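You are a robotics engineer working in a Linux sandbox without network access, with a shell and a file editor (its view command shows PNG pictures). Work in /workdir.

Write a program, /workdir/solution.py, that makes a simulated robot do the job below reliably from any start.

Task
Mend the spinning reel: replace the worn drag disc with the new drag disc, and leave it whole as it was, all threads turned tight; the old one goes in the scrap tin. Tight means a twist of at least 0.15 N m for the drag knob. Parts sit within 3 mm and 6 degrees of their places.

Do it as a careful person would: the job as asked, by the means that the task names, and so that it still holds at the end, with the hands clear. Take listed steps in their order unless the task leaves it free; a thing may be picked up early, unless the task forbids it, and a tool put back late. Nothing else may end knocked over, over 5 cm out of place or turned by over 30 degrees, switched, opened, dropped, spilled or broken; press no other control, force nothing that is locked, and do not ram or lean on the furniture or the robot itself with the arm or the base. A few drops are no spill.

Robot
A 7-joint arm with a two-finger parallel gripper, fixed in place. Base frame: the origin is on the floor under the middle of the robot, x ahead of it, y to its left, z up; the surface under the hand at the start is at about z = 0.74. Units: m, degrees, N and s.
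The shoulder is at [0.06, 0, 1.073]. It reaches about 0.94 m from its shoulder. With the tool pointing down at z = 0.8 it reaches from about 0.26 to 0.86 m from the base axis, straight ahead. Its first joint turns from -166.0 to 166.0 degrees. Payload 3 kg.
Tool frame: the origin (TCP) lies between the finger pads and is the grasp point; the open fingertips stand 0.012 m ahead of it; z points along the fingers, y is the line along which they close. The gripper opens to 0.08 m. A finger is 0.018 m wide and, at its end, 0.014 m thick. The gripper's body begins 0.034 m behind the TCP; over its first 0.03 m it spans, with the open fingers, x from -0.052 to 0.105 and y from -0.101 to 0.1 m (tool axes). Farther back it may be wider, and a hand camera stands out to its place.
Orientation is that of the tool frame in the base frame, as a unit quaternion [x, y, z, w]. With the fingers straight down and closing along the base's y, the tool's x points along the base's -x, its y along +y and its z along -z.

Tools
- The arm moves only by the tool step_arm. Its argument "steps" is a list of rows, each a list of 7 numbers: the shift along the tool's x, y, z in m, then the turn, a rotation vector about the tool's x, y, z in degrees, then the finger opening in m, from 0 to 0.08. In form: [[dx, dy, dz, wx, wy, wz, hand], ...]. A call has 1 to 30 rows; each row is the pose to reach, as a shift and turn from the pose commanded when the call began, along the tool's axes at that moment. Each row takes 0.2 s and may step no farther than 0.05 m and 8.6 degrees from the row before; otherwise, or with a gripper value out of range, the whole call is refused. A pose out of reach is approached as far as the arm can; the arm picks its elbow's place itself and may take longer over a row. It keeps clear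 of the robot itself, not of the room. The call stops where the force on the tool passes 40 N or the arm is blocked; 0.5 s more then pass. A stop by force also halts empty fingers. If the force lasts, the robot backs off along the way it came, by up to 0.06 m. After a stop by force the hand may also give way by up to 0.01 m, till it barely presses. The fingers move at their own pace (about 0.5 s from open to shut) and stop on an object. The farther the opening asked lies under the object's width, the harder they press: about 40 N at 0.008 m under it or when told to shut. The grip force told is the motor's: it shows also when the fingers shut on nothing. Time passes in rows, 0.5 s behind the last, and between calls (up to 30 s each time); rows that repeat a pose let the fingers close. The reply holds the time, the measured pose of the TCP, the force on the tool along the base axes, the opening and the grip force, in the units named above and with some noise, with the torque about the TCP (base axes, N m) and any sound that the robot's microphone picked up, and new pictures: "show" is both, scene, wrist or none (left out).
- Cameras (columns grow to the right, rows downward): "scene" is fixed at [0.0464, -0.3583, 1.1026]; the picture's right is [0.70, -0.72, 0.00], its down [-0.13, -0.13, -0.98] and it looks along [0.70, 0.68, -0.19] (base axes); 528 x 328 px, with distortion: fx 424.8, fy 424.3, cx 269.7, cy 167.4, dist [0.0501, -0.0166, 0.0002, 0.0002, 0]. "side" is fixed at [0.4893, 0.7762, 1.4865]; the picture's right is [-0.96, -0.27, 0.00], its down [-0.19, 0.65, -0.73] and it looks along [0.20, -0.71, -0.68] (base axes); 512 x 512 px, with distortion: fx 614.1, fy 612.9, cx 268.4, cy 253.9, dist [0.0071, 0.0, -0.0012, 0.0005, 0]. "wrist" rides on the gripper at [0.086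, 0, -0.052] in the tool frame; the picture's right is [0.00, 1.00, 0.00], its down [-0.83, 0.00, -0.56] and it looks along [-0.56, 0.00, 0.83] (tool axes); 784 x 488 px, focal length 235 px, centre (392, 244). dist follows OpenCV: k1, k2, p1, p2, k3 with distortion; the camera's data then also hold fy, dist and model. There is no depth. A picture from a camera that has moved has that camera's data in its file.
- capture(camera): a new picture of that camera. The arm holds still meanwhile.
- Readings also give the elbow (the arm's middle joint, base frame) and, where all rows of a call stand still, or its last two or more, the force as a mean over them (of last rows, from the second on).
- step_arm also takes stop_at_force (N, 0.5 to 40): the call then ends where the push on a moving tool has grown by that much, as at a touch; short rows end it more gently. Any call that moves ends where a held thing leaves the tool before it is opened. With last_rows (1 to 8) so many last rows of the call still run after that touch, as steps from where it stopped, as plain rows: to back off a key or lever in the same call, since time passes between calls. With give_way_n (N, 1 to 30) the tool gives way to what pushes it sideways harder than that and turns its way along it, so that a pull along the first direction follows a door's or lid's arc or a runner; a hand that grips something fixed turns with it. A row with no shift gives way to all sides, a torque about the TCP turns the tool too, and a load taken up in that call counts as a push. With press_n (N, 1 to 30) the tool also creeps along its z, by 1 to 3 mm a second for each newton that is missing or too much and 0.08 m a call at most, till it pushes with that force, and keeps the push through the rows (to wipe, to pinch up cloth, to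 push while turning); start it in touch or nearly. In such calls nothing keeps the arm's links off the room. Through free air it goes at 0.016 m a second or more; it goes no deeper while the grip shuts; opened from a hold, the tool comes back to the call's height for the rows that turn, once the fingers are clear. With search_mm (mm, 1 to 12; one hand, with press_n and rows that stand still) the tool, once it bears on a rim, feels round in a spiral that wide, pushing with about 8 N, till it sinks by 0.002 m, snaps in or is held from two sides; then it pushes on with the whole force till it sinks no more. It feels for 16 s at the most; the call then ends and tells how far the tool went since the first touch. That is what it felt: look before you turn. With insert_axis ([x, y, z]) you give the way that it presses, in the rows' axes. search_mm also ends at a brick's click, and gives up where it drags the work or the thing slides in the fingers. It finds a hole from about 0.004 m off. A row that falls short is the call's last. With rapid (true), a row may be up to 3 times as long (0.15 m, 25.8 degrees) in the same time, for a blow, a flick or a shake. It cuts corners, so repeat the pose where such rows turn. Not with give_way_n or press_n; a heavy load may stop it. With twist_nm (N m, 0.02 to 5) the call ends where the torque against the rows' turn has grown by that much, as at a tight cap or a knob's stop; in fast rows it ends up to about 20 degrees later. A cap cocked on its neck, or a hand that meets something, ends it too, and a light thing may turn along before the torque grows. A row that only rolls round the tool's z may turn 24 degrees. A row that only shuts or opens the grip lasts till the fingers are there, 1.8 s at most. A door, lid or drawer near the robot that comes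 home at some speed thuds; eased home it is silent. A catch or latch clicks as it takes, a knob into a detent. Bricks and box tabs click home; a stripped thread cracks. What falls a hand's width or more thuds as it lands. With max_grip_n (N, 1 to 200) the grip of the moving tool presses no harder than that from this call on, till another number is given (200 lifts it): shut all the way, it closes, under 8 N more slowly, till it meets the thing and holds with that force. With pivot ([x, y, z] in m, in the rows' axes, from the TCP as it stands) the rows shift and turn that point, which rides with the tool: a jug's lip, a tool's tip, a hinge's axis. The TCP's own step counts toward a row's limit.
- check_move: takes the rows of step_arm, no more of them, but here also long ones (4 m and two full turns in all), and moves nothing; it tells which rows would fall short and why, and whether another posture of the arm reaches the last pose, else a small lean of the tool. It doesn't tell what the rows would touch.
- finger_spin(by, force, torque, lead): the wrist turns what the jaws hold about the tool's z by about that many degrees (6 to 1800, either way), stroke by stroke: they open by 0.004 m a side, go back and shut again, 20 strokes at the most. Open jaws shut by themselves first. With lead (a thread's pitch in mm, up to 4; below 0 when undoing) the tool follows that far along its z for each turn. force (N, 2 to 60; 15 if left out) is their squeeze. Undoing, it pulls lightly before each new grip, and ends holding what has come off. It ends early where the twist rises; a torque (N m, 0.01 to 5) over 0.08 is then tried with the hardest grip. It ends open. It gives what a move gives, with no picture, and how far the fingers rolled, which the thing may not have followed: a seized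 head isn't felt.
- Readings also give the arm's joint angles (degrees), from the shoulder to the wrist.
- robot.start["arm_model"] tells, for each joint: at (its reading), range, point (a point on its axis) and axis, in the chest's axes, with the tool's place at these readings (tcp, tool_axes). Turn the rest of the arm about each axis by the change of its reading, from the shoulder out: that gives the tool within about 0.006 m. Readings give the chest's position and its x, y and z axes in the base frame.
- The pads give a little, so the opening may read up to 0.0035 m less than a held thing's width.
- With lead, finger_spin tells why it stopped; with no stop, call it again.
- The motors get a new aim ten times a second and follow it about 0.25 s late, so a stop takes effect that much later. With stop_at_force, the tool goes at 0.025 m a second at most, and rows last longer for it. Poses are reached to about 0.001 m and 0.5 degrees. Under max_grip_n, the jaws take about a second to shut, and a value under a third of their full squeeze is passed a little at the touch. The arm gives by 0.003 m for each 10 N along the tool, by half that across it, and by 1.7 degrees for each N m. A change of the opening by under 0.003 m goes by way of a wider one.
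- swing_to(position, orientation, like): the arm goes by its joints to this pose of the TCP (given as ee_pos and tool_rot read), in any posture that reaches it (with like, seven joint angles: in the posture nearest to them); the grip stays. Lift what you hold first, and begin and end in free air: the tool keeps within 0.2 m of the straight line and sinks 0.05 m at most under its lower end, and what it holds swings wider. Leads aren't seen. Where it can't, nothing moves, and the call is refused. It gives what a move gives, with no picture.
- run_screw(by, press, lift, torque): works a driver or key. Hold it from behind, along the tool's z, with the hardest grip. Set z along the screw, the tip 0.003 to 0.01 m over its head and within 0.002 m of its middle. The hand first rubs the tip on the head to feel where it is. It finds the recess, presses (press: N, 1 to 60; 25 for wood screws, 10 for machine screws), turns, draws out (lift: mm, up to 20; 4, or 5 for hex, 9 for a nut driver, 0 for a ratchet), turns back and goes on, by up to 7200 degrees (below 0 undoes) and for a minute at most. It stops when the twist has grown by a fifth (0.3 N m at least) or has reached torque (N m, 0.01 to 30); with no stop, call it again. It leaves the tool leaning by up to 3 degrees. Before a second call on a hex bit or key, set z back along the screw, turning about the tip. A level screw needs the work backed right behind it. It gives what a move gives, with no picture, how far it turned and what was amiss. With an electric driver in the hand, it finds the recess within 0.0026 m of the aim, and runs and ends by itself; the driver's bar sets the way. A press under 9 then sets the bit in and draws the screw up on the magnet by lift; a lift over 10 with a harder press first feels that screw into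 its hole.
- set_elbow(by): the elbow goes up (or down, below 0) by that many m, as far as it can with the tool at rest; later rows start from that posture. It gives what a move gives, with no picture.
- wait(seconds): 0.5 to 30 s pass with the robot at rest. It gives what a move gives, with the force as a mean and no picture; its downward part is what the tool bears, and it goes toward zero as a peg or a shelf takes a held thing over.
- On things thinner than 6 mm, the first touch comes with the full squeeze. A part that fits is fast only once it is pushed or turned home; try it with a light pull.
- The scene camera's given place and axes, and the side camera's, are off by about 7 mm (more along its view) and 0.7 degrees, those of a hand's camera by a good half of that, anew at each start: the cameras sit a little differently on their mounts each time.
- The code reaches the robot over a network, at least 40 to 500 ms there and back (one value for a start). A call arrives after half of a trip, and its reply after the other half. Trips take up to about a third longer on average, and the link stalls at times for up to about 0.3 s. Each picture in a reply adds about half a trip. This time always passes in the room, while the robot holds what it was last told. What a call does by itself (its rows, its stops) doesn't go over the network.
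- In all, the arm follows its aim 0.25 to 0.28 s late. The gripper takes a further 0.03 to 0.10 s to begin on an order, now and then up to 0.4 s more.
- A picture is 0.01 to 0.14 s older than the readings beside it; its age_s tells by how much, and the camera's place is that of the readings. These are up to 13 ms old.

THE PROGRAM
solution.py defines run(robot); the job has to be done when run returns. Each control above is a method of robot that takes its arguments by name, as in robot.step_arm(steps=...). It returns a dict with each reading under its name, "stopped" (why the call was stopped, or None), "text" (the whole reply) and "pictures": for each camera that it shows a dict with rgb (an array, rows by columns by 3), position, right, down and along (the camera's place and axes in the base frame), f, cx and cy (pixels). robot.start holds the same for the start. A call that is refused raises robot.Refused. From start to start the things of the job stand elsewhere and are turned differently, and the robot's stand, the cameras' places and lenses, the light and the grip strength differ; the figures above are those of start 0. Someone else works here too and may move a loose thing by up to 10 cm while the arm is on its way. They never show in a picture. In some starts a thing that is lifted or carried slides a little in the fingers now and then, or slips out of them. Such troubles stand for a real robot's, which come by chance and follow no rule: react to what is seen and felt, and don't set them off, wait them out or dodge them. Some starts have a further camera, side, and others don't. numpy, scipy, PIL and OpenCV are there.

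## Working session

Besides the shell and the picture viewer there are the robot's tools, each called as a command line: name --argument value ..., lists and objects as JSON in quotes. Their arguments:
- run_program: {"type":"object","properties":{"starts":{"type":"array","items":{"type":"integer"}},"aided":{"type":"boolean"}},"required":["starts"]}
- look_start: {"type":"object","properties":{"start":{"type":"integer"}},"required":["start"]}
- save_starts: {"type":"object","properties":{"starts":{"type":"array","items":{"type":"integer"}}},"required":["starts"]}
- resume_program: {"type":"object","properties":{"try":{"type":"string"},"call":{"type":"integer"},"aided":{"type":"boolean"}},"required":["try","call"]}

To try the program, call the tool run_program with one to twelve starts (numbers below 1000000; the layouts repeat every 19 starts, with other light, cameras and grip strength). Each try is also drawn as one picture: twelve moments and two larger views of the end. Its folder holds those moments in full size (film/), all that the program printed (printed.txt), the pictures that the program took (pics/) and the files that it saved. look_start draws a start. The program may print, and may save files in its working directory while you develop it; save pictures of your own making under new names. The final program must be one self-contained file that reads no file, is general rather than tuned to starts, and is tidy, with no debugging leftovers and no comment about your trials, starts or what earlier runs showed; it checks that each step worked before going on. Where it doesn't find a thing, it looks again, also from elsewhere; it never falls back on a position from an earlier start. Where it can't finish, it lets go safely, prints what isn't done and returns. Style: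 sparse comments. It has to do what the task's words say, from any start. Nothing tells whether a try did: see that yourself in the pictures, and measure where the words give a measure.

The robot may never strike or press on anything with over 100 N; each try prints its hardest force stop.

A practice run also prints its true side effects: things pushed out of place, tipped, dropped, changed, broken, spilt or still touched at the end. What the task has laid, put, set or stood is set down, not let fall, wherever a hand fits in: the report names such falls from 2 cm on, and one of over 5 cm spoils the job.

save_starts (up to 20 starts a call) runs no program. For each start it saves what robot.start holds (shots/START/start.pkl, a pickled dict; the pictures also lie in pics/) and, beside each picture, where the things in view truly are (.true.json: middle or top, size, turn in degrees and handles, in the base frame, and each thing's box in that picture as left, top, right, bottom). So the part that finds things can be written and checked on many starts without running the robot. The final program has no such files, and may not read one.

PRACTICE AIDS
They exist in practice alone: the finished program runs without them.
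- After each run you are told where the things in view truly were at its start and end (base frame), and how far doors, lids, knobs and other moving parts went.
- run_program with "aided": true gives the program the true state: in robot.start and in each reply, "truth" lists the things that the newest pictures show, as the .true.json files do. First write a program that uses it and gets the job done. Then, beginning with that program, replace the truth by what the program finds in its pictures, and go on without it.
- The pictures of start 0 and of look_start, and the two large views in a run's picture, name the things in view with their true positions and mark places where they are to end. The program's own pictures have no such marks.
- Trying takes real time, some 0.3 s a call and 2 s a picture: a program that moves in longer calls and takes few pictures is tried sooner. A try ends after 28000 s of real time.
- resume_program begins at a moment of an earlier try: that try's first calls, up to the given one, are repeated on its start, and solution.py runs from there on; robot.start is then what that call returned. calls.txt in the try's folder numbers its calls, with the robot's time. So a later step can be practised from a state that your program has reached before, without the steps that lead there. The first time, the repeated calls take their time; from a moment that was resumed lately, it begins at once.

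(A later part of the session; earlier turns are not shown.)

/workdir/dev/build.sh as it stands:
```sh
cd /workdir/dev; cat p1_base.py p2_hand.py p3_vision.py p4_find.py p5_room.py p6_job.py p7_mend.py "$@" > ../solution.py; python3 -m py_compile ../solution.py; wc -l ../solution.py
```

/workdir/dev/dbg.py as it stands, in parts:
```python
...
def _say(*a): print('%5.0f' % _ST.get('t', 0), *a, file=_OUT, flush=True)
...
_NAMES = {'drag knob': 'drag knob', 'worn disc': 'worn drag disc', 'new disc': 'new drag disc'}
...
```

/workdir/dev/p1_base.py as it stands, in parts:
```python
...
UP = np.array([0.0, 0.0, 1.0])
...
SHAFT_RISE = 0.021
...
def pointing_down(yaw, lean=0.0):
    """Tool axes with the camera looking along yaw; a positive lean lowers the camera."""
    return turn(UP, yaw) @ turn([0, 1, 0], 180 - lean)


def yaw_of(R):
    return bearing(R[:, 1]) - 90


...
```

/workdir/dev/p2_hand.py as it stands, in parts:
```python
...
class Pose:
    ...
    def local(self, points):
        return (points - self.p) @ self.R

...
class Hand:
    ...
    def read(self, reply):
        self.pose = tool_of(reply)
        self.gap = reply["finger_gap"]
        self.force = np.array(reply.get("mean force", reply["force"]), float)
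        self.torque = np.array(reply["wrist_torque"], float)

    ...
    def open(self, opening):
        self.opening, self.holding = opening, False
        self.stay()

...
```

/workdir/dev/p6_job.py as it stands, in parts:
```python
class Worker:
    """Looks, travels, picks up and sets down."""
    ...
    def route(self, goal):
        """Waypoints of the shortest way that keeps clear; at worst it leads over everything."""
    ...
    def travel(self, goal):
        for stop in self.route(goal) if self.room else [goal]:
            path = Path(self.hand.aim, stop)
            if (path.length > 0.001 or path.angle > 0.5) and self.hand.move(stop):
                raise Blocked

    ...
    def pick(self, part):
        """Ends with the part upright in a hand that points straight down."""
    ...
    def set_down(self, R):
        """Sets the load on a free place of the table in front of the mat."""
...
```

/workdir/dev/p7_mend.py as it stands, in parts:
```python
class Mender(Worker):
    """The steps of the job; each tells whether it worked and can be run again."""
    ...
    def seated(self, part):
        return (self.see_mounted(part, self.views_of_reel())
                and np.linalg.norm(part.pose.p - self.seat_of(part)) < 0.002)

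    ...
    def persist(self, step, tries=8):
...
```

View /workdir/runs/024_start13/film.png

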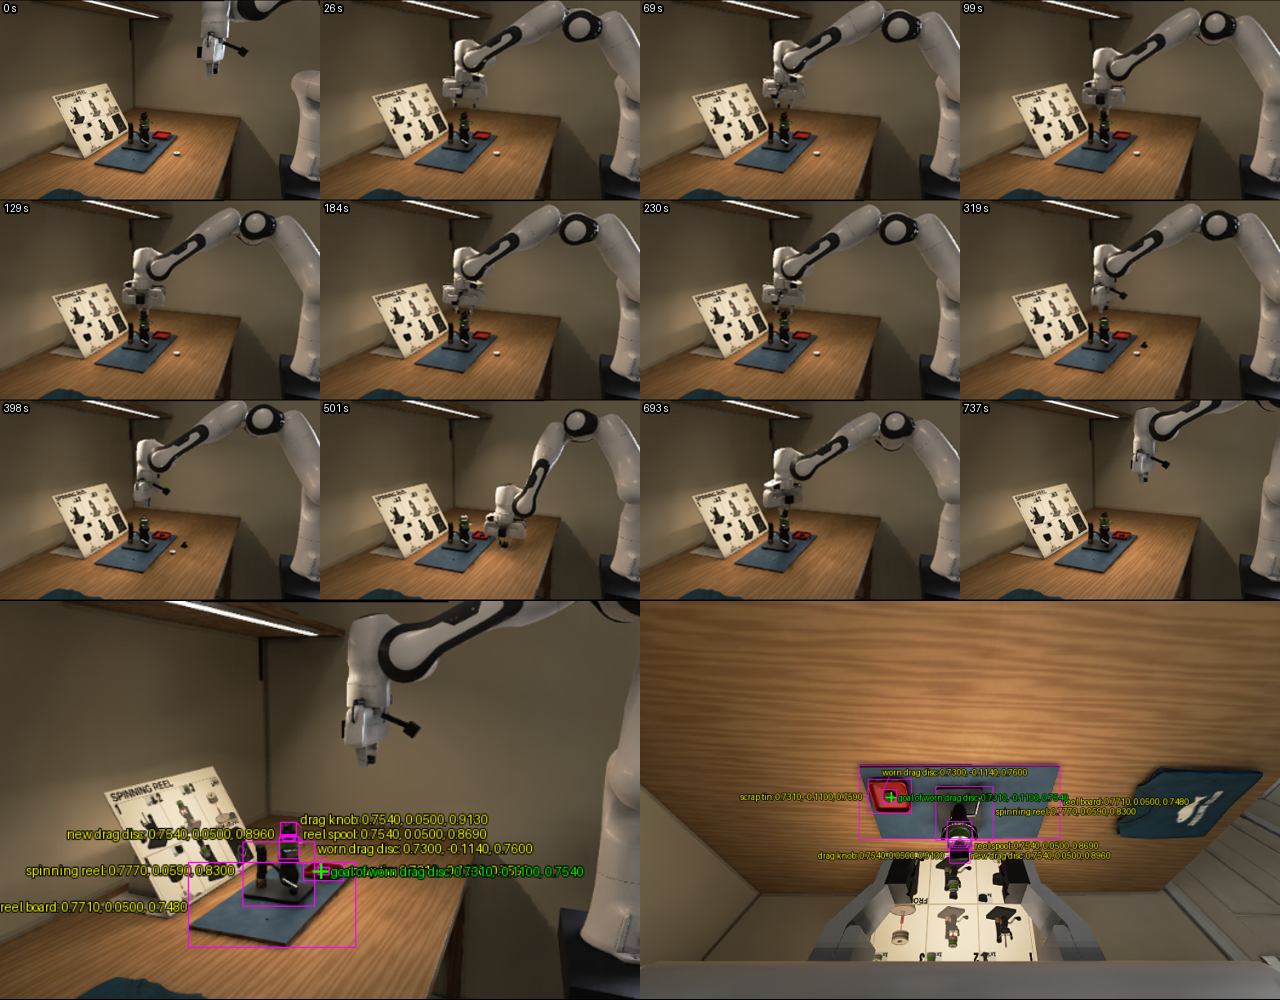

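```bash
cd /workdir/dev; sed -i 's/self.seat_of(part)) < 0.002)/self.seat_of(part)) < 0.0025)/' p7_mend.py; cat > drop.py <<'E'

# ---- drop practice ----
import random
class _Dropper:
    def __init__(s, robot): s.r = robot; s.left = None
    def __getattr__(s, k): return getattr(s.r, k)
    def step_arm(s, steps, **o):
        if s.left is not None:
            steps = [list(r) for r in steps]; prev = np.zeros(3)
            for i, r in enumerate(steps):
                s.left -= np.linalg.norm(np.array(r[:3]) - prev); prev = np.array(r[:3])
                if s.left <= 0:
                    s.left = None; g = _ST['w'].hand.gap + 0.007
                    steps = steps[:i + 3]
                    while len(steps) < i + 3: steps.append(list(steps[-1]))
                    for r in steps[i:]: r[6] = g
                    s.r.step_arm(steps=steps[:30], **o)
                    return s.r.step_arm(steps=[[0] * 7] * 4)
        return s.r.step_arm(steps=steps, **o)
def _truth(w, part):
    t = _ST.get('truth', {}).get(_NAMES[part.name])
    return 'unseen' if not t else '%s tilt %d' % (w.room.spool.local(np.array(t['centre'])) * 1000, t['tilt'])
_loc = Worker.locate
def _locate(self, part):
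    try: _loc(self, part)
    finally:
        if _ST.pop('fresh', 0): _ST['where'] = _truth(self, part)
Worker.locate = _locate
def _run(robot):
    d = _Dropper(robot); w = Mender(d); t0 = _time.time(); random.seed(int(abs(robot.start['ee_pos'][0] * 1e4 + robot.start['ee_pos'][1] * 1e7)) + SEED)
    w.persist(w.look_round); w.persist(w.take_knob_off); room = w.room
    parts = [w.worn, w.new, w.knob]; n = 0
    def get(part):
        w.pick(part); return True
    while parts and _time.time() - t0 < BUDGET:
        part = parts[n % len(parts)]; n += 1; _ST['where'] = '?'; mode = '-'
        try:
            w.persist(lambda: get(part))
            R = pointing_down(room.heading); above = Pose(room.spool.p + (SHAFT_RISE + 0.011 + part.model.height / 2) * UP - R @ w.held.p, R)
            mode = 'out' if part is w.worn or (part is w.knob and random.random() < 0.5) else 'in'
            try:
                if mode == 'out':
                    w.travel(above)
                    goal = Pose(room.tin.p + 0.055 * UP, R) if part is w.worn else Pose(room.mat(np.array([-0.18, random.uniform(-0.12, 0.12), 0.04])), R)
                    d.left = random.uniform(0.0, 0.2); w.travel(goal)
                else:
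                    stops = [w.hand.aim] + w.route(above); total = sum(np.linalg.norm(a.p - b.p) for a, b in zip(stops, stops[1:]))
                    d.left = random.uniform(total * 0.45, total); w.travel(above)
                d.left = None; w.set_down(R); continue
            except Slipped:
                w.upset, part.pose = True, None; w.hand.aim = w.hand.pose
            t1 = _ST['t']; _ST['fresh'] = 1
            w.persist(lambda: get(part)); w.persist(lambda: get(part) and not w.set_down(pointing_down(yaw_of(w.hand.aim.R))))
            _say('DROP ok', part.name, mode, _ST['where'], '%.0f s' % (_ST['t'] - t1))
        except Failed as e:
            _say('DROP FAILED', part.name, mode, _ST['where'], e, 'now', _truth(w, part)); parts.remove(part); w.upset = True
    w.persist(w.withdraw)
_print = print
def print(*a):
    if a[0] not in ('Slipped',): _print(*a)
SEED, BUDGET = 1, 1500
E
bash build.sh dbg.py drop.py
```

```text
1545 ../solution.py
```

run_program --starts '[0,1,2,4,7,9,11,16]' --aided true

```text
start 0: the program ran to its end; ended at 30 s after 15 calls; force stops 0; side effects: none; picture: runs/025_start0/film.png
truly, at the start (base frame, m): reel spool middle [0.705, 0.15, 0.869], turned -90.0 degrees; new drag disc middle [0.655, 0.391, 0.746], turned -12.0 degrees; drag knob middle [0.705, 0.15, 0.913], turned -90.0 degrees; worn drag disc middle [0.705, 0.15, 0.896], turned -90.0 degrees; scrap tin top [0.68, -0.01, 0.754], turned -90.0 degrees
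truly, at the end (base frame, m): reel spool middle [0.705, 0.15, 0.869], turned -90.0 degrees; new drag disc middle [0.655, 0.391, 0.746], turned -12.0 degrees; drag knob middle [0.705, 0.15, 0.913], turned -90.0 degrees; worn drag disc middle [0.705, 0.15, 0.896], turned -90.0 degrees; scrap tin top [0.68, -0.01, 0.754], turned -90.0 degrees; spinning reel middle [0.728, 0.159, 0.83], turned -90.0 degrees; reel board middle [0.72, 0.15, 0.748], turned -90.0 degrees; scrap tin middle [0.68, -0.01, 0.759], turned -90.0 degrees; spinning reel leaflet middle [0.97, 0.13, 0.873], turned -95.0 degrees
CRASH  print('%5.0f' % _ST.get('t', 0), *a, file=_OUT, flush=True)
                  ~~~~~^^^^^^^^^^^^^^^^^^^^^^^^^^^^^^^^^^^^^^^^^^^^^^^^^^^^^^
TypeError: print() got an unexpected keyword argument 'file'

real 27 s cpu 6

start 1: the program ran to its end; ended at 29 s after 15 calls; force stops 0; side effects: none; picture: runs/025_start1/film.png
truly, at the start (base frame, m): reel spool middle [0.705, 0.2, 0.869], turned -90.0 degrees; new drag disc middle [0.617, 0.314, 0.756], turned 70.0 degrees; drag knob middle [0.705, 0.2, 0.913], turned -90.0 degrees; worn drag disc middle [0.705, 0.2, 0.896], turned -90.0 degrees; scrap tin top [0.785, 0.354, 0.754], turned -47.0 degrees
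truly, at the end (base frame, m): reel spool middle [0.705, 0.2, 0.869], turned -90.0 degrees; new drag disc middle [0.617, 0.314, 0.756], turned 70.0 degrees; drag knob middle [0.705, 0.2, 0.913], turned -90.0 degrees; worn drag disc middle [0.705, 0.2, 0.896], turned -90.0 degrees; scrap tin top [0.785, 0.354, 0.754], turned -47.0 degrees; spinning reel middle [0.728, 0.209, 0.83], turned -90.0 degrees; reel board middle [0.72, 0.2, 0.748], turned -90.0 degrees; scrap tin middle [0.785, 0.354, 0.759], turned -47.0 degrees; spinning reel leaflet middle [0.988, 0.183, 0.873], turned -84.0 degrees
CRASH  print('%5.0f' % _ST.get('t', 0), *a, file=_OUT, flush=True)
                  ~~~~~^^^^^^^^^^^^^^^^^^^^^^^^^^^^^^^^^^^^^^^^^^^^^^^^^^^^^^
TypeError: print() got an unexpected keyword argument 'file'

real 27 s cpu 6

start 2: the program ran to its end; ended at 30 s after 15 calls; force stops 0; side effects: none; picture: runs/025_start2/film.png
truly, at the start (base frame, m): reel spool middle [0.605, 0.463, 0.869], turned -45.0 degrees; new drag disc middle [0.438, 0.545, 0.756], turned 15.0 degrees; drag knob middle [0.605, 0.463, 0.913], turned -45.0 degrees; worn drag disc middle [0.605, 0.463, 0.896], turned -45.0 degrees; scrap tin top [0.7, 0.332, 0.754], turned -45.0 degrees
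truly, at the end (base frame, m): reel spool middle [0.605, 0.463, 0.869], turned -45.0 degrees; new drag disc middle [0.438, 0.545, 0.756], turned 15.0 degrees; drag knob middle [0.605, 0.463, 0.913], turned -45.0 degrees; worn drag disc middle [0.605, 0.463, 0.896], turned -45.0 degrees; scrap tin top [0.7, 0.332, 0.754], turned -45.0 degrees; spinning reel middle [0.615, 0.485, 0.83], turned -45.0 degrees; reel board middle [0.615, 0.474, 0.748], turned -45.0 degrees; scrap tin middle [0.7, 0.332, 0.759], turned -45.0 degrees; spinning reel leaflet middle [0.769, 0.668, 0.873], turned -50.0 degrees
CRASH  print('%5.0f' % _ST.get('t', 0), *a, file=_OUT, flush=True)
                  ~~~~~^^^^^^^^^^^^^^^^^^^^^^^^^^^^^^^^^^^^^^^^^^^^^^^^^^^^^^
TypeError: print() got an unexpected keyword argument 'file'

real 27 s cpu 6

start 4: the program ran to its end; ended at 28 s after 15 calls; force stops 0; side effects: none; picture: runs/025_start4/film.png
truly, at the start (base frame, m): reel spool middle [0.392, 0.605, 0.869], turned -45.0 degrees; new drag disc middle [0.308, 0.569, 0.756], turned -100.0 degrees; drag knob middle [0.392, 0.605, 0.913], turned -45.0 degrees; worn drag disc middle [0.392, 0.605, 0.896], turned -45.0 degrees; scrap tin top [0.488, 0.474, 0.754], turned -45.0 degrees; scrap tin middle [0.488, 0.474, 0.759], turned -45.0 degrees
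truly, at the end (base frame, m): reel spool middle [0.392, 0.605, 0.869], turned -45.0 degrees; new drag disc middle [0.308, 0.569, 0.756], turned -100.0 degrees; drag knob middle [0.392, 0.605, 0.913], turned -45.0 degrees; worn drag disc middle [0.392, 0.605, 0.896], turned -45.0 degrees; scrap tin top [0.488, 0.474, 0.754], turned -45.0 degrees; spinning reel middle [0.403, 0.627, 0.83], turned -45.0 degrees; reel board middle [0.403, 0.615, 0.748], turned -45.0 degrees; scrap tin middle [0.488, 0.474, 0.759], turned -45.0 degrees; spinning reel leaflet middle [0.581, 0.801, 0.873], turned -36.0 degrees
CRASH  print('%5.0f' % _ST.get('t', 0), *a, file=_OUT, flush=True)
                  ~~~~~^^^^^^^^^^^^^^^^^^^^^^^^^^^^^^^^^^^^^^^^^^^^^^^^^^^^^^
TypeError: print() got an unexpected keyword argument 'file'

real 25 s cpu 6

start 7: the program ran to its end; ended at 30 s after 15 calls; force stops 0; side effects: none; picture: runs/025_start7/film.png
truly, at the start (base frame, m): reel spool middle [0.675, 0.322, 0.869], turned -45.0 degrees; new drag disc middle [0.519, 0.331, 0.752], turned 8.0 degrees; drag knob middle [0.675, 0.322, 0.913], turned -45.0 degrees; worn drag disc middle [0.675, 0.322, 0.896], turned -45.0 degrees; scrap tin top [0.771, 0.191, 0.754], turned -45.0 degrees
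truly, at the end (base frame, m): reel spool middle [0.675, 0.322, 0.869], turned -45.0 degrees; new drag disc middle [0.519, 0.331, 0.752], turned 8.0 degrees; drag knob middle [0.675, 0.322, 0.913], turned -45.0 degrees; worn drag disc middle [0.675, 0.322, 0.896], turned -45.0 degrees; scrap tin top [0.771, 0.191, 0.754], turned -45.0 degrees; spinning reel middle [0.686, 0.344, 0.83], turned -45.0 degrees; reel board middle [0.686, 0.332, 0.748], turned -45.0 degrees; scrap tin middle [0.771, 0.191, 0.759], turned -45.0 degrees; spinning reel leaflet middle [0.9, 0.514, 0.873], turned -47.0 degrees
CRASH  print('%5.0f' % _ST.get('t', 0), *a, file=_OUT, flush=True)
                  ~~~~~^^^^^^^^^^^^^^^^^^^^^^^^^^^^^^^^^^^^^^^^^^^^^^^^^^^^^^
TypeError: print() got an unexpected keyword argument 'file'

real 29 s cpu 6

start 9: the program ran to its end; ended at 30 s after 15 calls; force stops 0; side effects: none; picture: runs/025_start9/film.png
truly, at the start (base frame, m): reel spool middle [0.755, 0.15, 0.869], turned -90.0 degrees; new drag disc middle [0.785, 0.288, 0.756], turned 99.0 degrees; drag knob middle [0.755, 0.15, 0.913], turned -90.0 degrees; worn drag disc middle [0.755, 0.15, 0.896], turned -90.0 degrees; scrap tin top [0.73, -0.01, 0.754], turned -90.0 degrees; scrap tin middle [0.73, -0.01, 0.759], turned -90.0 degrees; spinning reel middle [0.778, 0.159, 0.83], turned -90.0 degrees; reel board middle [0.77, 0.15, 0.748], turned -90.0 degrees
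truly, at the end (base frame, m): reel spool middle [0.755, 0.15, 0.869], turned -90.0 degrees; new drag disc middle [0.785, 0.288, 0.756], turned 99.0 degrees; drag knob middle [0.755, 0.15, 0.913], turned -90.0 degrees; worn drag disc middle [0.755, 0.15, 0.896], turned -90.0 degrees; scrap tin top [0.73, -0.01, 0.754], turned -90.0 degrees; spinning reel middle [0.778, 0.159, 0.83], turned -90.0 degrees; reel board middle [0.77, 0.15, 0.748], turned -90.0 degrees; scrap tin middle [0.73, -0.01, 0.759], turned -90.0 degrees; spinning reel leaflet middle [1.015, 0.145, 0.873], turned -90.0 degrees
CRASH  print('%5.0f' % _ST.get('t', 0), *a, file=_OUT, flush=True)
                  ~~~~~^^^^^^^^^^^^^^^^^^^^^^^^^^^^^^^^^^^^^^^^^^^^^^^^^^^^^^
TypeError: print() got an unexpected keyword argument 'file'

real 29 s cpu 6

start 11: the program ran to its end; ended at 30 s after 15 calls; force stops 0; side effects: none; picture: runs/025_start11/film.png
truly, at the start (base frame, m): reel spool middle [0.805, 0.05, 0.869], turned -90.0 degrees; new drag disc middle [0.719, 0.048, 0.756], turned 27.0 degrees; drag knob middle [0.805, 0.05, 0.913], turned -90.0 degrees; worn drag disc middle [0.805, 0.05, 0.896], turned -90.0 degrees; scrap tin top [0.78, -0.11, 0.754], turned -90.0 degrees
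truly, at the end (base frame, m): reel spool middle [0.805, 0.05, 0.869], turned -90.0 degrees; new drag disc middle [0.719, 0.048, 0.756], turned 27.0 degrees; drag knob middle [0.805, 0.05, 0.913], turned -90.0 degrees; worn drag disc middle [0.805, 0.05, 0.896], turned -90.0 degrees; scrap tin top [0.78, -0.11, 0.754], turned -90.0 degrees; spinning reel middle [0.828, 0.059, 0.83], turned -90.0 degrees; reel board middle [0.82, 0.05, 0.748], turned -90.0 degrees; scrap tin middle [0.78, -0.11, 0.759], turned -90.0 degrees; spinning reel leaflet middle [1.075, 0.023, 0.873], turned -85.0 degrees
CRASH  print('%5.0f' % _ST.get('t', 0), *a, file=_OUT, flush=True)
                  ~~~~~^^^^^^^^^^^^^^^^^^^^^^^^^^^^^^^^^^^^^^^^^^^^^^^^^^^^^^
TypeError: print() got an unexpected keyword argument 'file'

real 27 s cpu 6

start 16: the program ran to its end; ended at 33 s after 15 calls; force stops 0; side effects: none; picture: runs/025_start16/film.png
truly, at the start (base frame, m): reel spool middle [0.755, 0.2, 0.869], turned -90.0 degrees; new drag disc middle [0.678, 0.178, 0.756], turned -90.0 degrees; drag knob middle [0.755, 0.2, 0.913], turned -90.0 degrees; worn drag disc middle [0.755, 0.2, 0.896], turned -90.0 degrees; scrap tin top [0.73, 0.04, 0.754], turned -90.0 degrees
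truly, at the end (base frame, m): reel spool middle [0.755, 0.2, 0.869], turned -90.0 degrees; new drag disc middle [0.678, 0.178, 0.756], turned -90.0 degrees; drag knob middle [0.755, 0.2, 0.913], turned -90.0 degrees; worn drag disc middle [0.755, 0.2, 0.896], turned -90.0 degrees; scrap tin top [0.73, 0.04, 0.754], turned -90.0 degrees; spinning reel middle [0.778, 0.209, 0.83], turned -90.0 degrees; reel board middle [0.77, 0.2, 0.748], turned -90.0 degrees; scrap tin middle [0.73, 0.04, 0.759], turned -90.0 degrees; spinning reel leaflet middle [1.025, 0.171, 0.873], turned -100.0 degrees
CRASH  print('%5.0f' % _ST.get('t', 0), *a, file=_OUT, flush=True)
                  ~~~~~^^^^^^^^^^^^^^^^^^^^^^^^^^^^^^^^^^^^^^^^^^^^^^^^^^^^^^
TypeError: print() got an unexpected keyword argument 'file'

real 28 s cpu 6
```

```bash
cd /workdir/dev; python3 - <<'E'
s=open('drop.py').read()
s=s.replace("def print(*a):\n    if a[0] not in ('Slipped',): _print(*a)","def print(*a, **k):\n    if not (isinstance(a[0], str) and a[0] == 'Slipped'): _print(*a, **k)")
open('drop.py','w').write(s)
E
bash build.sh dbg.py drop.py
```

```text
1545 ../solution.py
```

run_program --starts '[0,1,2,4,7,9,11,16]' --aided true

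```text
start 0: the program ran to its end; ended at 2147 s after 1120 calls; force stops 0; side effects: drag disc worn was dropped, not set down; picture: runs/026_start0/film.png
truly, at the start (base frame, m): reel spool middle [0.705, 0.15, 0.869], turned -90.0 degrees; new drag disc middle [0.655, 0.391, 0.746], turned -12.0 degrees; drag knob middle [0.705, 0.15, 0.913], turned -90.0 degrees; worn drag disc middle [0.705, 0.15, 0.896], turned -90.0 degrees; scrap tin top [0.68, -0.01, 0.754], turned -90.0 degrees
truly, at the end (base frame, m): 
real 1641 s cpu 291

start 1: the program ran to its end; ended at 1977 s after 1056 calls; force stops 0; side effects: drag knob on the floor; picture: runs/026_start1/film.png
truly, at the start (base frame, m): reel spool middle [0.705, 0.2, 0.869], turned -90.0 degrees; new drag disc middle [0.617, 0.314, 0.756], turned 70.0 degrees; drag knob middle [0.705, 0.2, 0.913], turned -90.0 degrees; worn drag disc middle [0.705, 0.2, 0.896], turned -90.0 degrees; scrap tin top [0.785, 0.354, 0.754], turned -47.0 degrees
truly, at the end (base frame, m): reel spool middle [0.705, 0.2, 0.869], turned -90.0 degrees; new drag disc middle [0.54, 0.2, 0.746], turned -52.0 degrees; drag knob middle [0.46, 0.309, 0.018], turned -9.0 degrees; worn drag disc middle [0.539, 0.3, 0.746], turned -73.0 degrees; scrap tin top [0.786, 0.353, 0.754], turned -47.0 degrees; spinning reel middle [0.728, 0.209, 0.83], turned -90.0 degrees; reel board middle [0.72, 0.2, 0.748], turned -90.0 degrees; scrap tin middle [0.786, 0.353, 0.759], turned -47.0 degrees
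real 1529 s cpu 302

start 2: the program ran to its end; ended at 2191 s after 1173 calls; force stops 1, the hardest at 40 N; side effects: none; picture: runs/026_start2/film.png
truly, at the start (base frame, m): reel spool middle [0.605, 0.463, 0.869], turned -45.0 degrees; new drag disc middle [0.438, 0.545, 0.756], turned 15.0 degrees; drag knob middle [0.605, 0.463, 0.913], turned -45.0 degrees; worn drag disc middle [0.605, 0.463, 0.896], turned -45.0 degrees; scrap tin top [0.7, 0.332, 0.754], turned -45.0 degrees
truly, at the end (base frame, m): reel spool middle [0.604, 0.462, 0.869], turned -45.0 degrees; new drag disc middle [0.39, 0.389, 0.746], turned -137.0 degrees; drag knob middle [0.489, 0.347, 0.751], turned -165.0 degrees; worn drag disc middle [0.558, 0.275, 0.746], turned -138.0 degrees; scrap tin top [0.7, 0.332, 0.754], turned -45.0 degrees; spinning reel middle [0.614, 0.485, 0.83], turned -44.0 degrees; reel board middle [0.615, 0.474, 0.748], turned -45.0 degrees; scrap tin middle [0.7, 0.332, 0.759], turned -45.0 degrees
real 1614 s cpu 270

start 4: the program ran to its end; ended at 2000 s after 1112 calls; force stops 0; side effects: drag disc worn was dropped, not set down; picture: runs/026_start4/film.png
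truly, at the start (base frame, m): reel spool middle [0.392, 0.605, 0.869], turned -45.0 degrees; new drag disc middle [0.308, 0.569, 0.756], turned -100.0 degrees; drag knob middle [0.392, 0.605, 0.913], turned -45.0 degrees; worn drag disc middle [0.392, 0.605, 0.896], turned -45.0 degrees; scrap tin top [0.488, 0.474, 0.754], turned -45.0 degrees; scrap tin middle [0.488, 0.474, 0.759], turned -45.0 degrees
truly, at the end (base frame, m): reel spool middle [0.393, 0.604, 0.869], turned -45.0 degrees; new drag disc middle [0.206, 0.559, 0.746], turned -127.0 degrees; drag knob middle [0.276, 0.488, 0.751], turned -134.0 degrees; worn drag disc middle [0.338, 0.486, 0.753], turned 103.0 degrees; scrap tin top [0.488, 0.474, 0.754], turned -45.0 degrees; spinning reel middle [0.402, 0.626, 0.83], turned -45.0 degrees; reel board middle [0.403, 0.615, 0.748], turned -45.0 degrees; scrap tin middle [0.488, 0.474, 0.759], turned -45.0 degrees
real 1553 s cpu 261

start 7: the program ran to its end; ended at 2030 s after 1061 calls; force stops 0; side effects: none; picture: runs/026_start7/film.png
truly, at the start (base frame, m): reel spool middle [0.675, 0.322, 0.869], turned -45.0 degrees; new drag disc middle [0.519, 0.331, 0.752], turned 8.0 degrees; drag knob middle [0.675, 0.322, 0.913], turned -45.0 degrees; worn drag disc middle [0.675, 0.322, 0.896], turned -45.0 degrees; scrap tin top [0.771, 0.191, 0.754], turned -45.0 degrees
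truly, at the end (base frame, m): reel spool middle [0.675, 0.322, 0.869], turned -45.0 degrees; new drag disc middle [0.558, 0.205, 0.746], turned 7.0 degrees; drag knob middle [0.459, 0.248, 0.751], turned 24.0 degrees; worn drag disc middle [0.629, 0.135, 0.746], turned -93.0 degrees; scrap tin top [0.776, 0.187, 0.754], turned -47.0 degrees; spinning reel middle [0.685, 0.344, 0.83], turned -45.0 degrees; reel board middle [0.686, 0.332, 0.748], turned -45.0 degrees; scrap tin middle [0.776, 0.187, 0.759], turned -47.0 degrees
real 1526 s cpu 257

start 9: the program ran to its end; ended at 2174 s after 1094 calls; force stops 0; side effects: none; picture: runs/026_start9/film.png
truly, at the start (base frame, m): reel spool middle [0.755, 0.15, 0.869], turned -90.0 degrees; new drag disc middle [0.785, 0.288, 0.756], turned 99.0 degrees; drag knob middle [0.755, 0.15, 0.913], turned -90.0 degrees; worn drag disc middle [0.755, 0.15, 0.896], turned -90.0 degrees; scrap tin top [0.73, -0.01, 0.754], turned -90.0 degrees; scrap tin middle [0.73, -0.01, 0.759], turned -90.0 degrees; spinning reel middle [0.778, 0.159, 0.83], turned -90.0 degrees; reel board middle [0.77, 0.15, 0.748], turned -90.0 degrees
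truly, at the end (base frame, m): 
real 1623 s cpu 275

start 11: the program ran to its end; ended at 1618 s after 837 calls; force stops 0; side effects: drag disc worn was dropped, not set down; picture: runs/026_start11/film.png
truly, at the start (base frame, m): reel spool middle [0.805, 0.05, 0.869], turned -90.0 degrees; new drag disc middle [0.719, 0.048, 0.756], turned 27.0 degrees; drag knob middle [0.805, 0.05, 0.913], turned -90.0 degrees; worn drag disc middle [0.805, 0.05, 0.896], turned -90.0 degrees; scrap tin top [0.78, -0.11, 0.754], turned -90.0 degrees
truly, at the end (base frame, m): reel spool middle [0.805, 0.05, 0.869], turned -90.0 degrees; new drag disc middle [0.641, 0.1, 0.753], turned -33.0 degrees; drag knob middle [0.629, 0.049, 0.751], turned 2.0 degrees; worn drag disc middle [0.815, 0.031, 0.768], turned -94.0 degrees; scrap tin top [0.78, -0.11, 0.754], turned -90.0 degrees; spinning reel middle [0.828, 0.058, 0.83], turned -90.0 degrees; reel board middle [0.82, 0.05, 0.748], turned -90.0 degrees; scrap tin middle [0.78, -0.11, 0.759], turned -90.0 degrees
real 1274 s cpu 248

start 16: the program ran to its end; ended at 2163 s after 990 calls; force stops 0; side effects: none; picture: runs/026_start16/film.png
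truly, at the start (base frame, m): reel spool middle [0.755, 0.2, 0.869], turned -90.0 degrees; new drag disc middle [0.678, 0.178, 0.756], turned -90.0 degrees; drag knob middle [0.755, 0.2, 0.913], turned -90.0 degrees; worn drag disc middle [0.755, 0.2, 0.896], turned -90.0 degrees; scrap tin top [0.73, 0.04, 0.754], turned -90.0 degrees
truly, at the end (base frame, m): 
real 1545 s cpu 249
```

```bash
cd /workdir/runs; for d in 026_*; do echo == $d; grep -h -E "DROP|Blocked" $d/steps.txt | cut -c1-200; done
```

```text
== 026_start0
  392 DROP ok worn disc out [ -25.4 -156.  -130.8] tilt 0 56 s
  532 DROP ok new disc in [ -28.2  123.  -134.8] tilt 0 101 s
  629 DROP ok drag knob out [-161.3   -3.9 -139.8] tilt 0 51 s
  761 DROP ok worn disc out [ -30.3  -65.  -127.8] tilt 36 94 s
  848 DROP ok new disc in [-112.2  104.1 -144.8] tilt 0 51 s
  938 DROP ok drag knob out [-133.3    0.1 -139.8] tilt 0 48 s
 1214 DROP ok worn disc out [ -13.4 -105.  -134.8] tilt 0 235 s
 1293 DROP ok new disc in [-155.2   96.1 -144.8] tilt 0 47 s
 1388 DROP ok drag knob out [-0.3 -0.  27.2] tilt 0 56 s
 1520 DROP ok worn disc out [ -52.4  -67.  -134.8] tilt 180 93 s
 1602 DROP ok new disc in [-135.3   60.1 -144.8] tilt 180 48 s
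 1831 DROP ok drag knob out unseen 175 s
 2137 DROP FAILED worn disc out unseen the worn disc could not be picked up now unseen
== 026_start1
  446 DROP ok worn disc out [   5.2   96.  -127.3] tilt 90 135 s
  568 DROP ok new disc in [ -66.9  -26.9 -134.3] tilt 0 87 s
  654 DROP ok drag knob in [-167.9   -1.8 -139.3] tilt 0 53 s
  754 DROP ok worn disc out [0.2 0.  5.7] tilt 180 58 s
  830 DROP ok new disc in [-127.9  -81.9 -144.3] tilt 0 45 s
 1404 DROP FAILED drag knob in [-244.8  109.2 -872.3] tilt 73 the drag knob was not found now [-244.8  109.2 -872.3] tilt 73
 1638 DROP ok worn disc out [  40.2   88.  -134.3] tilt 180 185 s
 1722 DROP ok new disc in [-110.8   70.1 -144.3] tilt 180 48 s
 1860 DROP ok worn disc out unseen 96 s
 1974 DROP ok new disc in [ -73.8   54.1 -134.3] tilt 0 82 s
== 026_start11
  362 DROP ok worn disc out [ -24.4 -162.8 -130.2] tilt 0 52 s
  989 DROP FAILED new disc in [ -76.    28.1 -127.2] tilt 90 the new disc could not be picked up now [-164.    48.8 -137.2] tilt 90
 1081 DROP FAILED worn disc out [  10.2  -18.7 -122.2] tilt 0 the worn disc lies where the fingers cannot take it now [  10.2  -18.7 -122.2] tilt 0
 1189 DROP ok drag knob out [ 0.1  0.3 27.8] tilt 0 54 s
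 1272 DROP ok drag knob in [-119.9   -3.1 -139.2] tilt 0 49 s
 1598 DROP FAILED drag knob out [ -69.9    0.1 -129.2] tilt 0 the drag knob could not be picked up now [ -69.9    0.1 -129.2] tilt 0
== 026_start16
  459 DROP ok worn disc out [ -46.3 -155.2 -130.8] tilt 180 111 s
  596 DROP ok new disc in [-126.5   76.7 -144.8] tilt 0 56 s
  707 DROP ok drag knob out [-133.5   30.7 -139.8] tilt 0 57 s
  857 DROP ok worn disc out [  33.6  -97.1 -127.8] tilt 90 106 s
  948 DROP ok new disc in [-171.6  125.7 -144.8] tilt 0 58 s
 1342 DROP ok drag knob in [-130.5   -4.3 -139.8] tilt 122 355 s
 1446 DROP ok worn disc out [ 0.5 -0.2  5.2] tilt 180 63 s
 1577 DROP ok new disc in unseen 95 s
 2009 DROP ok drag knob out [-142.4  -61.3 -139.8] tilt 122 370 s
 2159 DROP ok worn disc out [ 0.5 -0.2  5.2] tilt 180 65 s
== 026_start2
  431 DROP ok worn disc out [ -12.1  -96.5 -133.5] tilt 0 98 s
  522 DROP ok new disc in [0.  0.3 6.5] tilt 0 56 s
  615 DROP ok drag knob out [ 0.   0.3 28.5] tilt 0 52 s
  748 DROP ok worn disc out [ -12.1  -96.5 -133.5] tilt 0 94 s
  893 DROP ok new disc in [-320.9   61.5 -136.5] tilt 90 112 s
  984 DROP ok drag knob out [ 0.   0.3 28.5] tilt 0 52 s
 1078 DROP ok worn disc out [ -28.4 -162.3 -129.5] tilt 0 52 s
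 1169 DROP ok new disc in [-1.4  0.3  6.5] tilt 0 57 s
 1298 DROP ok drag knob in [-188.1   -7.9 -138.5] tilt 122 94 s
 1378 DROP ok worn disc out [-164.2 -150.8 -143.5] tilt 0 51 s
 1530 DROP ok new disc in [ -65.7   43.5 -133.5] tilt 0 115 s
 1618 DROP ok drag knob in [-123.    -3.8 -138.5] tilt 0 51 s
 1714 DROP ok worn disc out [-0.7  1.   6.5] tilt 0 59 s
 1818 DROP ok new disc in [-284.9   46.6 -143.5] tilt 0 66 s
 2188 DROP ok drag knob in [-104.6   35.8 -132.5] tilt 28 336 s
== 026_start4
  349 DROP ok worn disc out [ -23.2 -155.7 -130.6] tilt 0 53 s
  547 DROP ok new disc in [ -67.6   23.3 -134.6] tilt 0 127 s
  716 DROP ok drag knob in [-166.7  -47.4 -139.6] tilt 122 139 s
  839 DROP ok worn disc out [  -6.2  -85.  -134.6] tilt 180 85 s
  916 DROP ok new disc in unseen 47 s
 1056 DROP ok drag knob out unseen 101 s
 1153 DROP FAILED worn disc out [-0.5 -0.1  5.4] tilt 180 there is no free place for the worn disc now [-0.5 -0.1  5.4] tilt 180
 1219 DROP ok drag knob out [-163.1  -49.5 -139.6] tilt 0 49 s
 1293 DROP ok new disc in [-190.7   29.  -144.6] tilt 0 44 s
 1416 DROP ok drag knob out [-135.7 -253.9 -139.6] tilt 122 84 s
 1531 DROP ok new disc in [ -69.7   16.9 -134.6] tilt 0 83 s
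 1618 DROP ok drag knob out [ 0.2  0.6 27.4] tilt 0 51 s
 1749 DROP ok new disc in [-128.3  190.2 -137.6] tilt 90 97 s
 1838 DROP ok drag knob out [-153.9  -21.9 -139.6] tilt 0 48 s
 1919 DROP ok new disc in [-115.6  103.9 -144.6] tilt 0 50 s
 1997 DROP ok drag knob in [-127.7   -0.  -139.6] tilt 0 45 s
== 026_start7
  427 DROP ok worn disc out [ -15.4  -97.  -134. ] tilt 0 95 s
  545 DROP ok new disc in [-132.5   83.  -144. ] tilt 0 47 s
  669 DROP ok drag knob in [ -68.6  -22.9 -129. ] tilt 0 89 s
  801 DROP ok worn disc out [-101.1 -346.1 -144. ] tilt 0 93 s
  881 DROP ok new disc in [-217.3   60.2 -144. ] tilt 0 47 s
 1116 DROP ok drag knob out [-123.8    2.4 -139. ] tilt 180 195 s
 1251 DROP ok worn disc out [ -11.9  -93.5 -134. ] tilt 0 96 s
 1331 DROP ok new disc in [-174.1   44.  -144. ] tilt 0 48 s
 1508 DROP ok drag knob in [-122.5   34.9 -139. ] tilt 122 141 s
 1610 DROP ok worn disc out [ -21.6 -165.6 -130. ] tilt 0 57 s
 1760 DROP ok new disc in [ -58.1   20.2 -128. ] tilt 29 114 s
 1856 DROP ok drag knob out [-209.6   72.2 -139. ] tilt 0 51 s
 2026 DROP ok worn disc out [ -14.7 -106.2 -134. ] tilt 0 130 s
== 026_start9
  461 DROP ok worn disc out [  -2.5 -100.4 -134.3] tilt 180 137 s
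  614 DROP ok new disc in [   5.1  103.7 -134.3] tilt 180 98 s
  765 DROP ok drag knob in [-311.9   97.  -139.3] tilt 122 112 s
  870 DROP ok worn disc out [-0.7 -0.3  5.7] tilt 180 61 s
  999 DROP ok new disc in [-148.8   90.4 -144.3] tilt 180 93 s
 1116 DROP ok drag knob out unseen 49 s
 1216 DROP ok worn disc out unseen 57 s
 1301 DROP ok new disc in [-137.8   82.4 -144.3] tilt 180 48 s
 1401 DROP ok drag knob in unseen 54 s
 1581 DROP ok worn disc out unseen 97 s
 1710 DROP ok new disc in [ -86.8   52.5 -134.3] tilt 180 94 s
 1878 DROP ok drag knob in unseen 129 s
 2170 DROP ok worn disc out unseen 246 s
```

```bash
cd /workdir/runs; show(){ awk -v a=$2 -v b=$3 '$1>=a && $1<=b' 026_start$1/steps.txt | cut -c1-175; echo; }; show 0 1870 2140; show 11 400 990
```

```text
 1876 !! Slipped in travel [ -22.6 -153.1   68.3]
 1896 recognise worn [ -15.4  -92.3 -134. ] tilt 0 [0.59, 0.58, 0.6, 0.6, 0.6] #199
 1904 still_there True worn [ -15.7  -92.3 -134. ] tilt 0 [0.43] #200
 1907       stop: row 9: the force on the tool changed by z 0.7815 [ 0.6 -0.5  0.6] 0.00
 1909 take False yaw 80 lean 10 gap 0.0440 held  [0.43] #200
 1921 recognise worn [ -15.4  -92.1 -134. ] tilt 0 [0.64, 0.63, 0.62, 0.63, 0.63] #202
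 1929 still_there True worn [ -15.3  -92.  -134. ] tilt 0 [0.42] #203
 1934 still_there False worn [ -15.3  -92.  -134. ] tilt 0 [0.28] #204
 1938 take False yaw 86 lean 10 gap 0.0440 held  [0.28] #204
 1947 recognise worn [ -15.3  -91.9 -134. ] tilt 0 [0.63, 0.64, 0.63, 0.62, 0.63] #206
 1954 still_there True worn [ -15.5  -92.4 -134. ] tilt 0 [0.38] #207
 1960 still_there False worn [ -15.5  -92.4 -134. ] tilt 0 [0.28] #208
 1963 take False yaw 92 lean 10 gap 0.0440 held  [0.28] #208
 1973 recognise worn [ -15.5  -91.8 -134. ] tilt 0 [0.64, 0.66, 0.66, 0.64, 0.63] #210
 1979 still_there True worn [ -15.5  -92.5 -134. ] tilt 0 [0.41] #211
 1985 still_there False worn [ -15.5  -92.5 -134. ] tilt 0 [0.26] #212
 1988 take False yaw 85 lean 10 gap 0.0440 held  [0.26] #212
 1997 recognise worn [ -15.6  -92.  -134. ] tilt 0 [0.64, 0.65, 0.65, 0.63, 0.65] #214
 2004 still_there True worn [ -15.4  -92.2 -134. ] tilt 0 [0.39] #215
 2009 still_there False worn [ -15.4  -92.2 -134. ] tilt 0 [0.25] #216
 2012 take False yaw 85 lean 10 gap 0.0440 held  [0.25] #216
 2021 recognise worn [ -15.4  -92.  -134. ] tilt 0 [0.64, 0.64, 0.65, 0.64, 0.64] #218
 2029 still_there True worn [ -15.6  -92.1 -134. ] tilt 0 [0.39] #219
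 2034 still_there False worn [ -15.6  -92.1 -134. ] tilt 0 [0.25] #220
 2037 take False yaw 90 lean 10 gap 0.0440 held  [0.25] #220
 2047 recognise worn [ -15.6  -92.2 -134. ] tilt 0 [0.63, 0.62, 0.62, 0.63, 0.62] #222
 2055 still_there True worn [ -15.4  -92.5 -134. ] tilt 0 [0.41] #223
 2060 still_there False worn [ -15.4  -92.5 -134. ] tilt 0 [0.29] #224
 2063 take False yaw 86 lean 10 gap 0.0440 held  [0.29] #224
 2072 recognise worn [ -15.5  -92.3 -134. ] tilt 0 [0.61, 0.62, 0.63, 0.63, 0.61] #226
 2079 still_there True worn [ -15.5  -92.6 -134. ] tilt 0 [0.41] #227
 2085 still_there False worn [ -15.5  -92.6 -134. ] tilt 0 [0.27] #228
 2088 take False yaw 85 lean 10 gap 0.0440 held  [0.27] #228
 2097 recognise worn [ -15.5  -92.5 -134. ] tilt 0 [0.62, 0.61, 0.62, 0.62, 0.63] #230
 2104 still_there True worn [ -15.6  -92.3 -134. ] tilt 0 [0.4] #231
 2109 still_there False worn [ -15.6  -92.3 -134. ] tilt 0 [0.26] #232
 2112 take False yaw 90 lean 10 gap 0.0440 held  [0.26] #232
 2122 recognise worn [ -15.5  -91.8 -134. ] tilt 0 [0.63, 0.64, 0.64, 0.63, 0.63] #234
 2128 still_there True worn [ -15.4  -92.5 -134. ] tilt 0 [0.41] #235
 2134 still_there False worn [ -15.4  -92.5 -134. ] tilt 0 [0.26] #236
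 2137 take False yaw 87 lean 10 gap 0.0440 held  [0.26] #236
 2137 DROP FAILED worn disc out unseen the worn disc could not be picked up now unseen

  402 lower_and_release True new  [-164.4   50.4 -143.8] tilt 0 | true tilt 0 [-78.3  52.6  -9.5]  #33
  411 recognise new  [-164.2   50.1 -144. ] tilt 0 | true tilt 0 [-0.1 -0.7  0.2] [0.85, 0.84, 0.84, 0.84, 0.85] #35
  417 still_there True new  [-164.1   50.3 -144. ] tilt 0 | true tilt 0 [-0.  -0.5  0.2] [0.72] #36
  422 still_there True new  [-164.2   50.4 -143.9] tilt 0 | true tilt 0 [-0.1 -0.4  0.3] [0.73] #37
  424 take True yaw -0 lean 0 gap 0.0268 held [0.2 0.  7.8] [0.73] #37
  434 !! Slipped in travel [ 0.1 -0.6 67.6]
  453 recognise new  [ -76.    27.1 -127.1] tilt 85 | true tilt 90 [ 0.  -1.   0.1] [0.85, 0.87, 0.87, 0.59, 0.64] #40
  460 still_there True new  [ -76.1   28.3 -126.8] tilt 90 | true tilt 90 [-0.1  0.2  0.4] [0.9] #41
  465 still_there True new  [ -76.7   28.3 -126.7] tilt 90 | true tilt 90 [-0.7  0.3  0.5] [0.82] #42
  468 still_there True new  [ -77.5   28.3 -126.9] tilt 90 | true tilt 90 [-1.5  0.3  0.4] [0.8] #43
  471 take True yaw 11 lean 30 gap 0.0117 held [2.2 0.  1.5] [0.8] #43
  484 lower_and_release True new  [-164.8   49.4 -128.2] tilt 90 | true tilt 90 [-88.8  21.6  -0.9]  #43
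  492 recognise NO at [-164.8   49.4 -128.2] new  | true tilt 90 [-164.    48.8 -137.2] [0.86, 0.45, 0.45, 0.61, 0.53] #45
  508 recognise NO at [-162.9   49.6 -137. ] new  | true tilt 90 [-164.    48.8 -137.2] [0.87, 0.47, 0.65, 0.51, 0.52] #48
  520 recognise new  [ 1.3 20.5 19.2] tilt 49 | true tilt 90 [165.3 -28.8 156.5] [0.38, 0.44, 0.35, 0.4, 0.36] #50
  534 still_there False new  [ 1.3 20.5 19.2] tilt 49 | true tilt 90 [165.3 -28.8 156.5] [0.27] #51
  536 take False yaw -176 lean 0 gap 0.0439 held  [0.27] #51
  552 recognise NO at [ 1.3 20.5 19.2] new  | true tilt 90 [-164.    48.8 -137.2] [0.38, 0.34, 0.37, 0.31, 0.3] #53
  567 recognise NO at [-162.9   49.6 -137. ] new  | true tilt 90 [-164.    48.8 -137.2] [0.87, 0.52, 0.46, 0.52, 0.5] #56
  579 recognise NO at [ 0.  0. 12.] new  | true tilt 90 [-164.    48.8 -137.2] [0.34, 0.36, 0.38, 0.35, 0.29] #58
  629 recognise NO at [-162.9   49.6 -137. ] new  | true tilt 90 [-164.    48.8 -137.2] [0.87, 0.47, 0.53, 0.64, 0.47] #67
  640 recognise NO at [ -84.2 -212.2 -137. ] new  | true tilt 90 [-164.    48.8 -137.2] [0.25, 0.27, 0.29, 0.22, 0.27] #69
  652 recognise new  [ 2.2 20.4 17.9] tilt 50 | true tilt 90 [166.1 -28.8 155.1] [0.36, 0.43, 0.35, 0.33, 0.29] #71
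  665 still_there True new  [ 1.7 17.2 17.9] tilt 49 | true tilt 90 [165.7 -32.1 155.2] [0.33] #72
  670 still_there False new  [ 1.7 17.2 17.9] tilt 49 | true tilt 90 [165.7 -32.1 155.2] [0.25] #73
  673 take False yaw -177 lean 0 gap 0.0439 held  [0.25] #73
  689 recognise new  [-6.2 31.3 33.2] tilt 52 | true tilt 90 [157.8 -17.9 170.4] [0.42, 0.39, 0.37, 0.37, 0.36] #75
  701 still_there False new  [-6.2 31.3 33.2] tilt 52 | true tilt 90 [157.8 -17.9 170.4] [0.3] #76
  704 take False yaw 179 lean 0 gap 0.0439 held  [0.3] #76
  718 recognise NO at [-6.2 31.3 33.2] new  | true tilt 90 [-164.    48.8 -137.2] [0.48, 0.38, 0.41, 0.32, 0.31] #78
  734 recognise NO at [-162.9   49.6 -137. ] new  | true tilt 90 [-164.    48.8 -137.2] [0.87, 0.61, 0.44, 0.49, 0.51] #81
  746 recognise NO at [ 0.  0. 12.] new  | true tilt 90 [-164.    48.8 -137.2] [0.39, 0.37, 0.36, 0.39, 0.35] #83
  796 recognise NO at [-162.9   49.6 -137. ] new  | true tilt 90 [-164.    48.8 -137.2] [0.87, 0.48, 0.53, 0.51, 0.61] #92
  808 recognise NO at [ -86.2 -212.2 -137. ] new  | true tilt 90 [-164.    48.8 -137.2] [0.29, 0.31, 0.28, 0.22, 0.19] #94
  819 recognise new  [ 1.6 20.6 18.6] tilt 50 | true tilt 90 [165.6 -28.7 155.8] [0.4, 0.37, 0.42, 0.32, 0.37] #96
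  832 still_there False new  [ 1.6 20.6 18.6] tilt 50 | true tilt 90 [165.6 -28.7 155.8] [0.33] #97
  835 take False yaw -178 lean 0 gap 0.0439 held  [0.33] #97
  850 recognise new  [-6.4 30.2 33.7] tilt 51 | true tilt 90 [157.6 -19.  170.9] [0.43, 0.32, 0.34, 0.35, 0.3] #99
  862 still_there False new  [-6.4 30.2 33.7] tilt 51 | true tilt 90 [157.6 -19.  170.9] [0.25] #100
  865 take False yaw 179 lean 0 gap 0.0439 held  [0.25] #100
  879 recognise NO at [-6.4 30.2 33.7] new  | true tilt 90 [-164.    48.8 -137.2] [0.37, 0.35, 0.4, 0.33, 0.38] #102
  895 recognise NO at [-162.9   49.6 -137. ] new  | true tilt 90 [-164.    48.8 -137.2] [0.85, 0.45, 0.49, 0.54, 0.86] #105
  907 recognise new  [ 2.  20.3 18.6] tilt 50 | true tilt 90 [165.9 -29.  155.9] [0.35, 0.44, 0.38, 0.34, 0.35] #107
  920 still_there False new  [ 2.  20.3 18.6] tilt 50 | true tilt 90 [165.9 -29.  155.9] [0.3] #108
  922 take False yaw -178 lean 0 gap 0.0439 held  [0.3] #108
  938 recognise new  [-1.7 14.8 11.9] tilt 53 | true tilt 90 [162.2 -34.4 149.1] [0.4, 0.35, 0.41, 0.27, 0.28] #110
  945 still_there False new  [-1.7 14.8 11.9] tilt 53 | true tilt 90 [162.2 -34.4 149.1] [0.26] #111
  947 take False yaw 24 lean -12 gap 0.0439 held  [0.26] #111
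  957 recognise new  [-3.1  7.4 -0. ] tilt 39 | true tilt 90 [160.9 -41.9 137.2] [0.35, 0.42, 0.33, 0.37, 0.34] #113
  966 still_there False new  [-3.1  7.4 -0. ] tilt 39 | true tilt 90 [160.9 -41.9 137.2] [0.33] #114
  969 take False yaw -66 lean -36 gap 0.0456 held  [0.33] #114
  978 recognise new  [-3.5  7.1  0. ] tilt 39 | true tilt 90 [160.4 -42.2 137.3] [0.46, 0.38, 0.29, 0.39, 0.3] #116
  986 still_there False new  [-3.5  7.1  0. ] tilt 39 | true tilt 90 [160.4 -42.2 137.3] [0.32] #117
  989 take False yaw -65 lean -36 gap 0.0456 held  [0.32] #117
  989 DROP FAILED new disc in [ -76.    28.1 -127.2] tilt 90 the new disc could not be picked up now [-164.    48.8 -137.2] tilt 90
```

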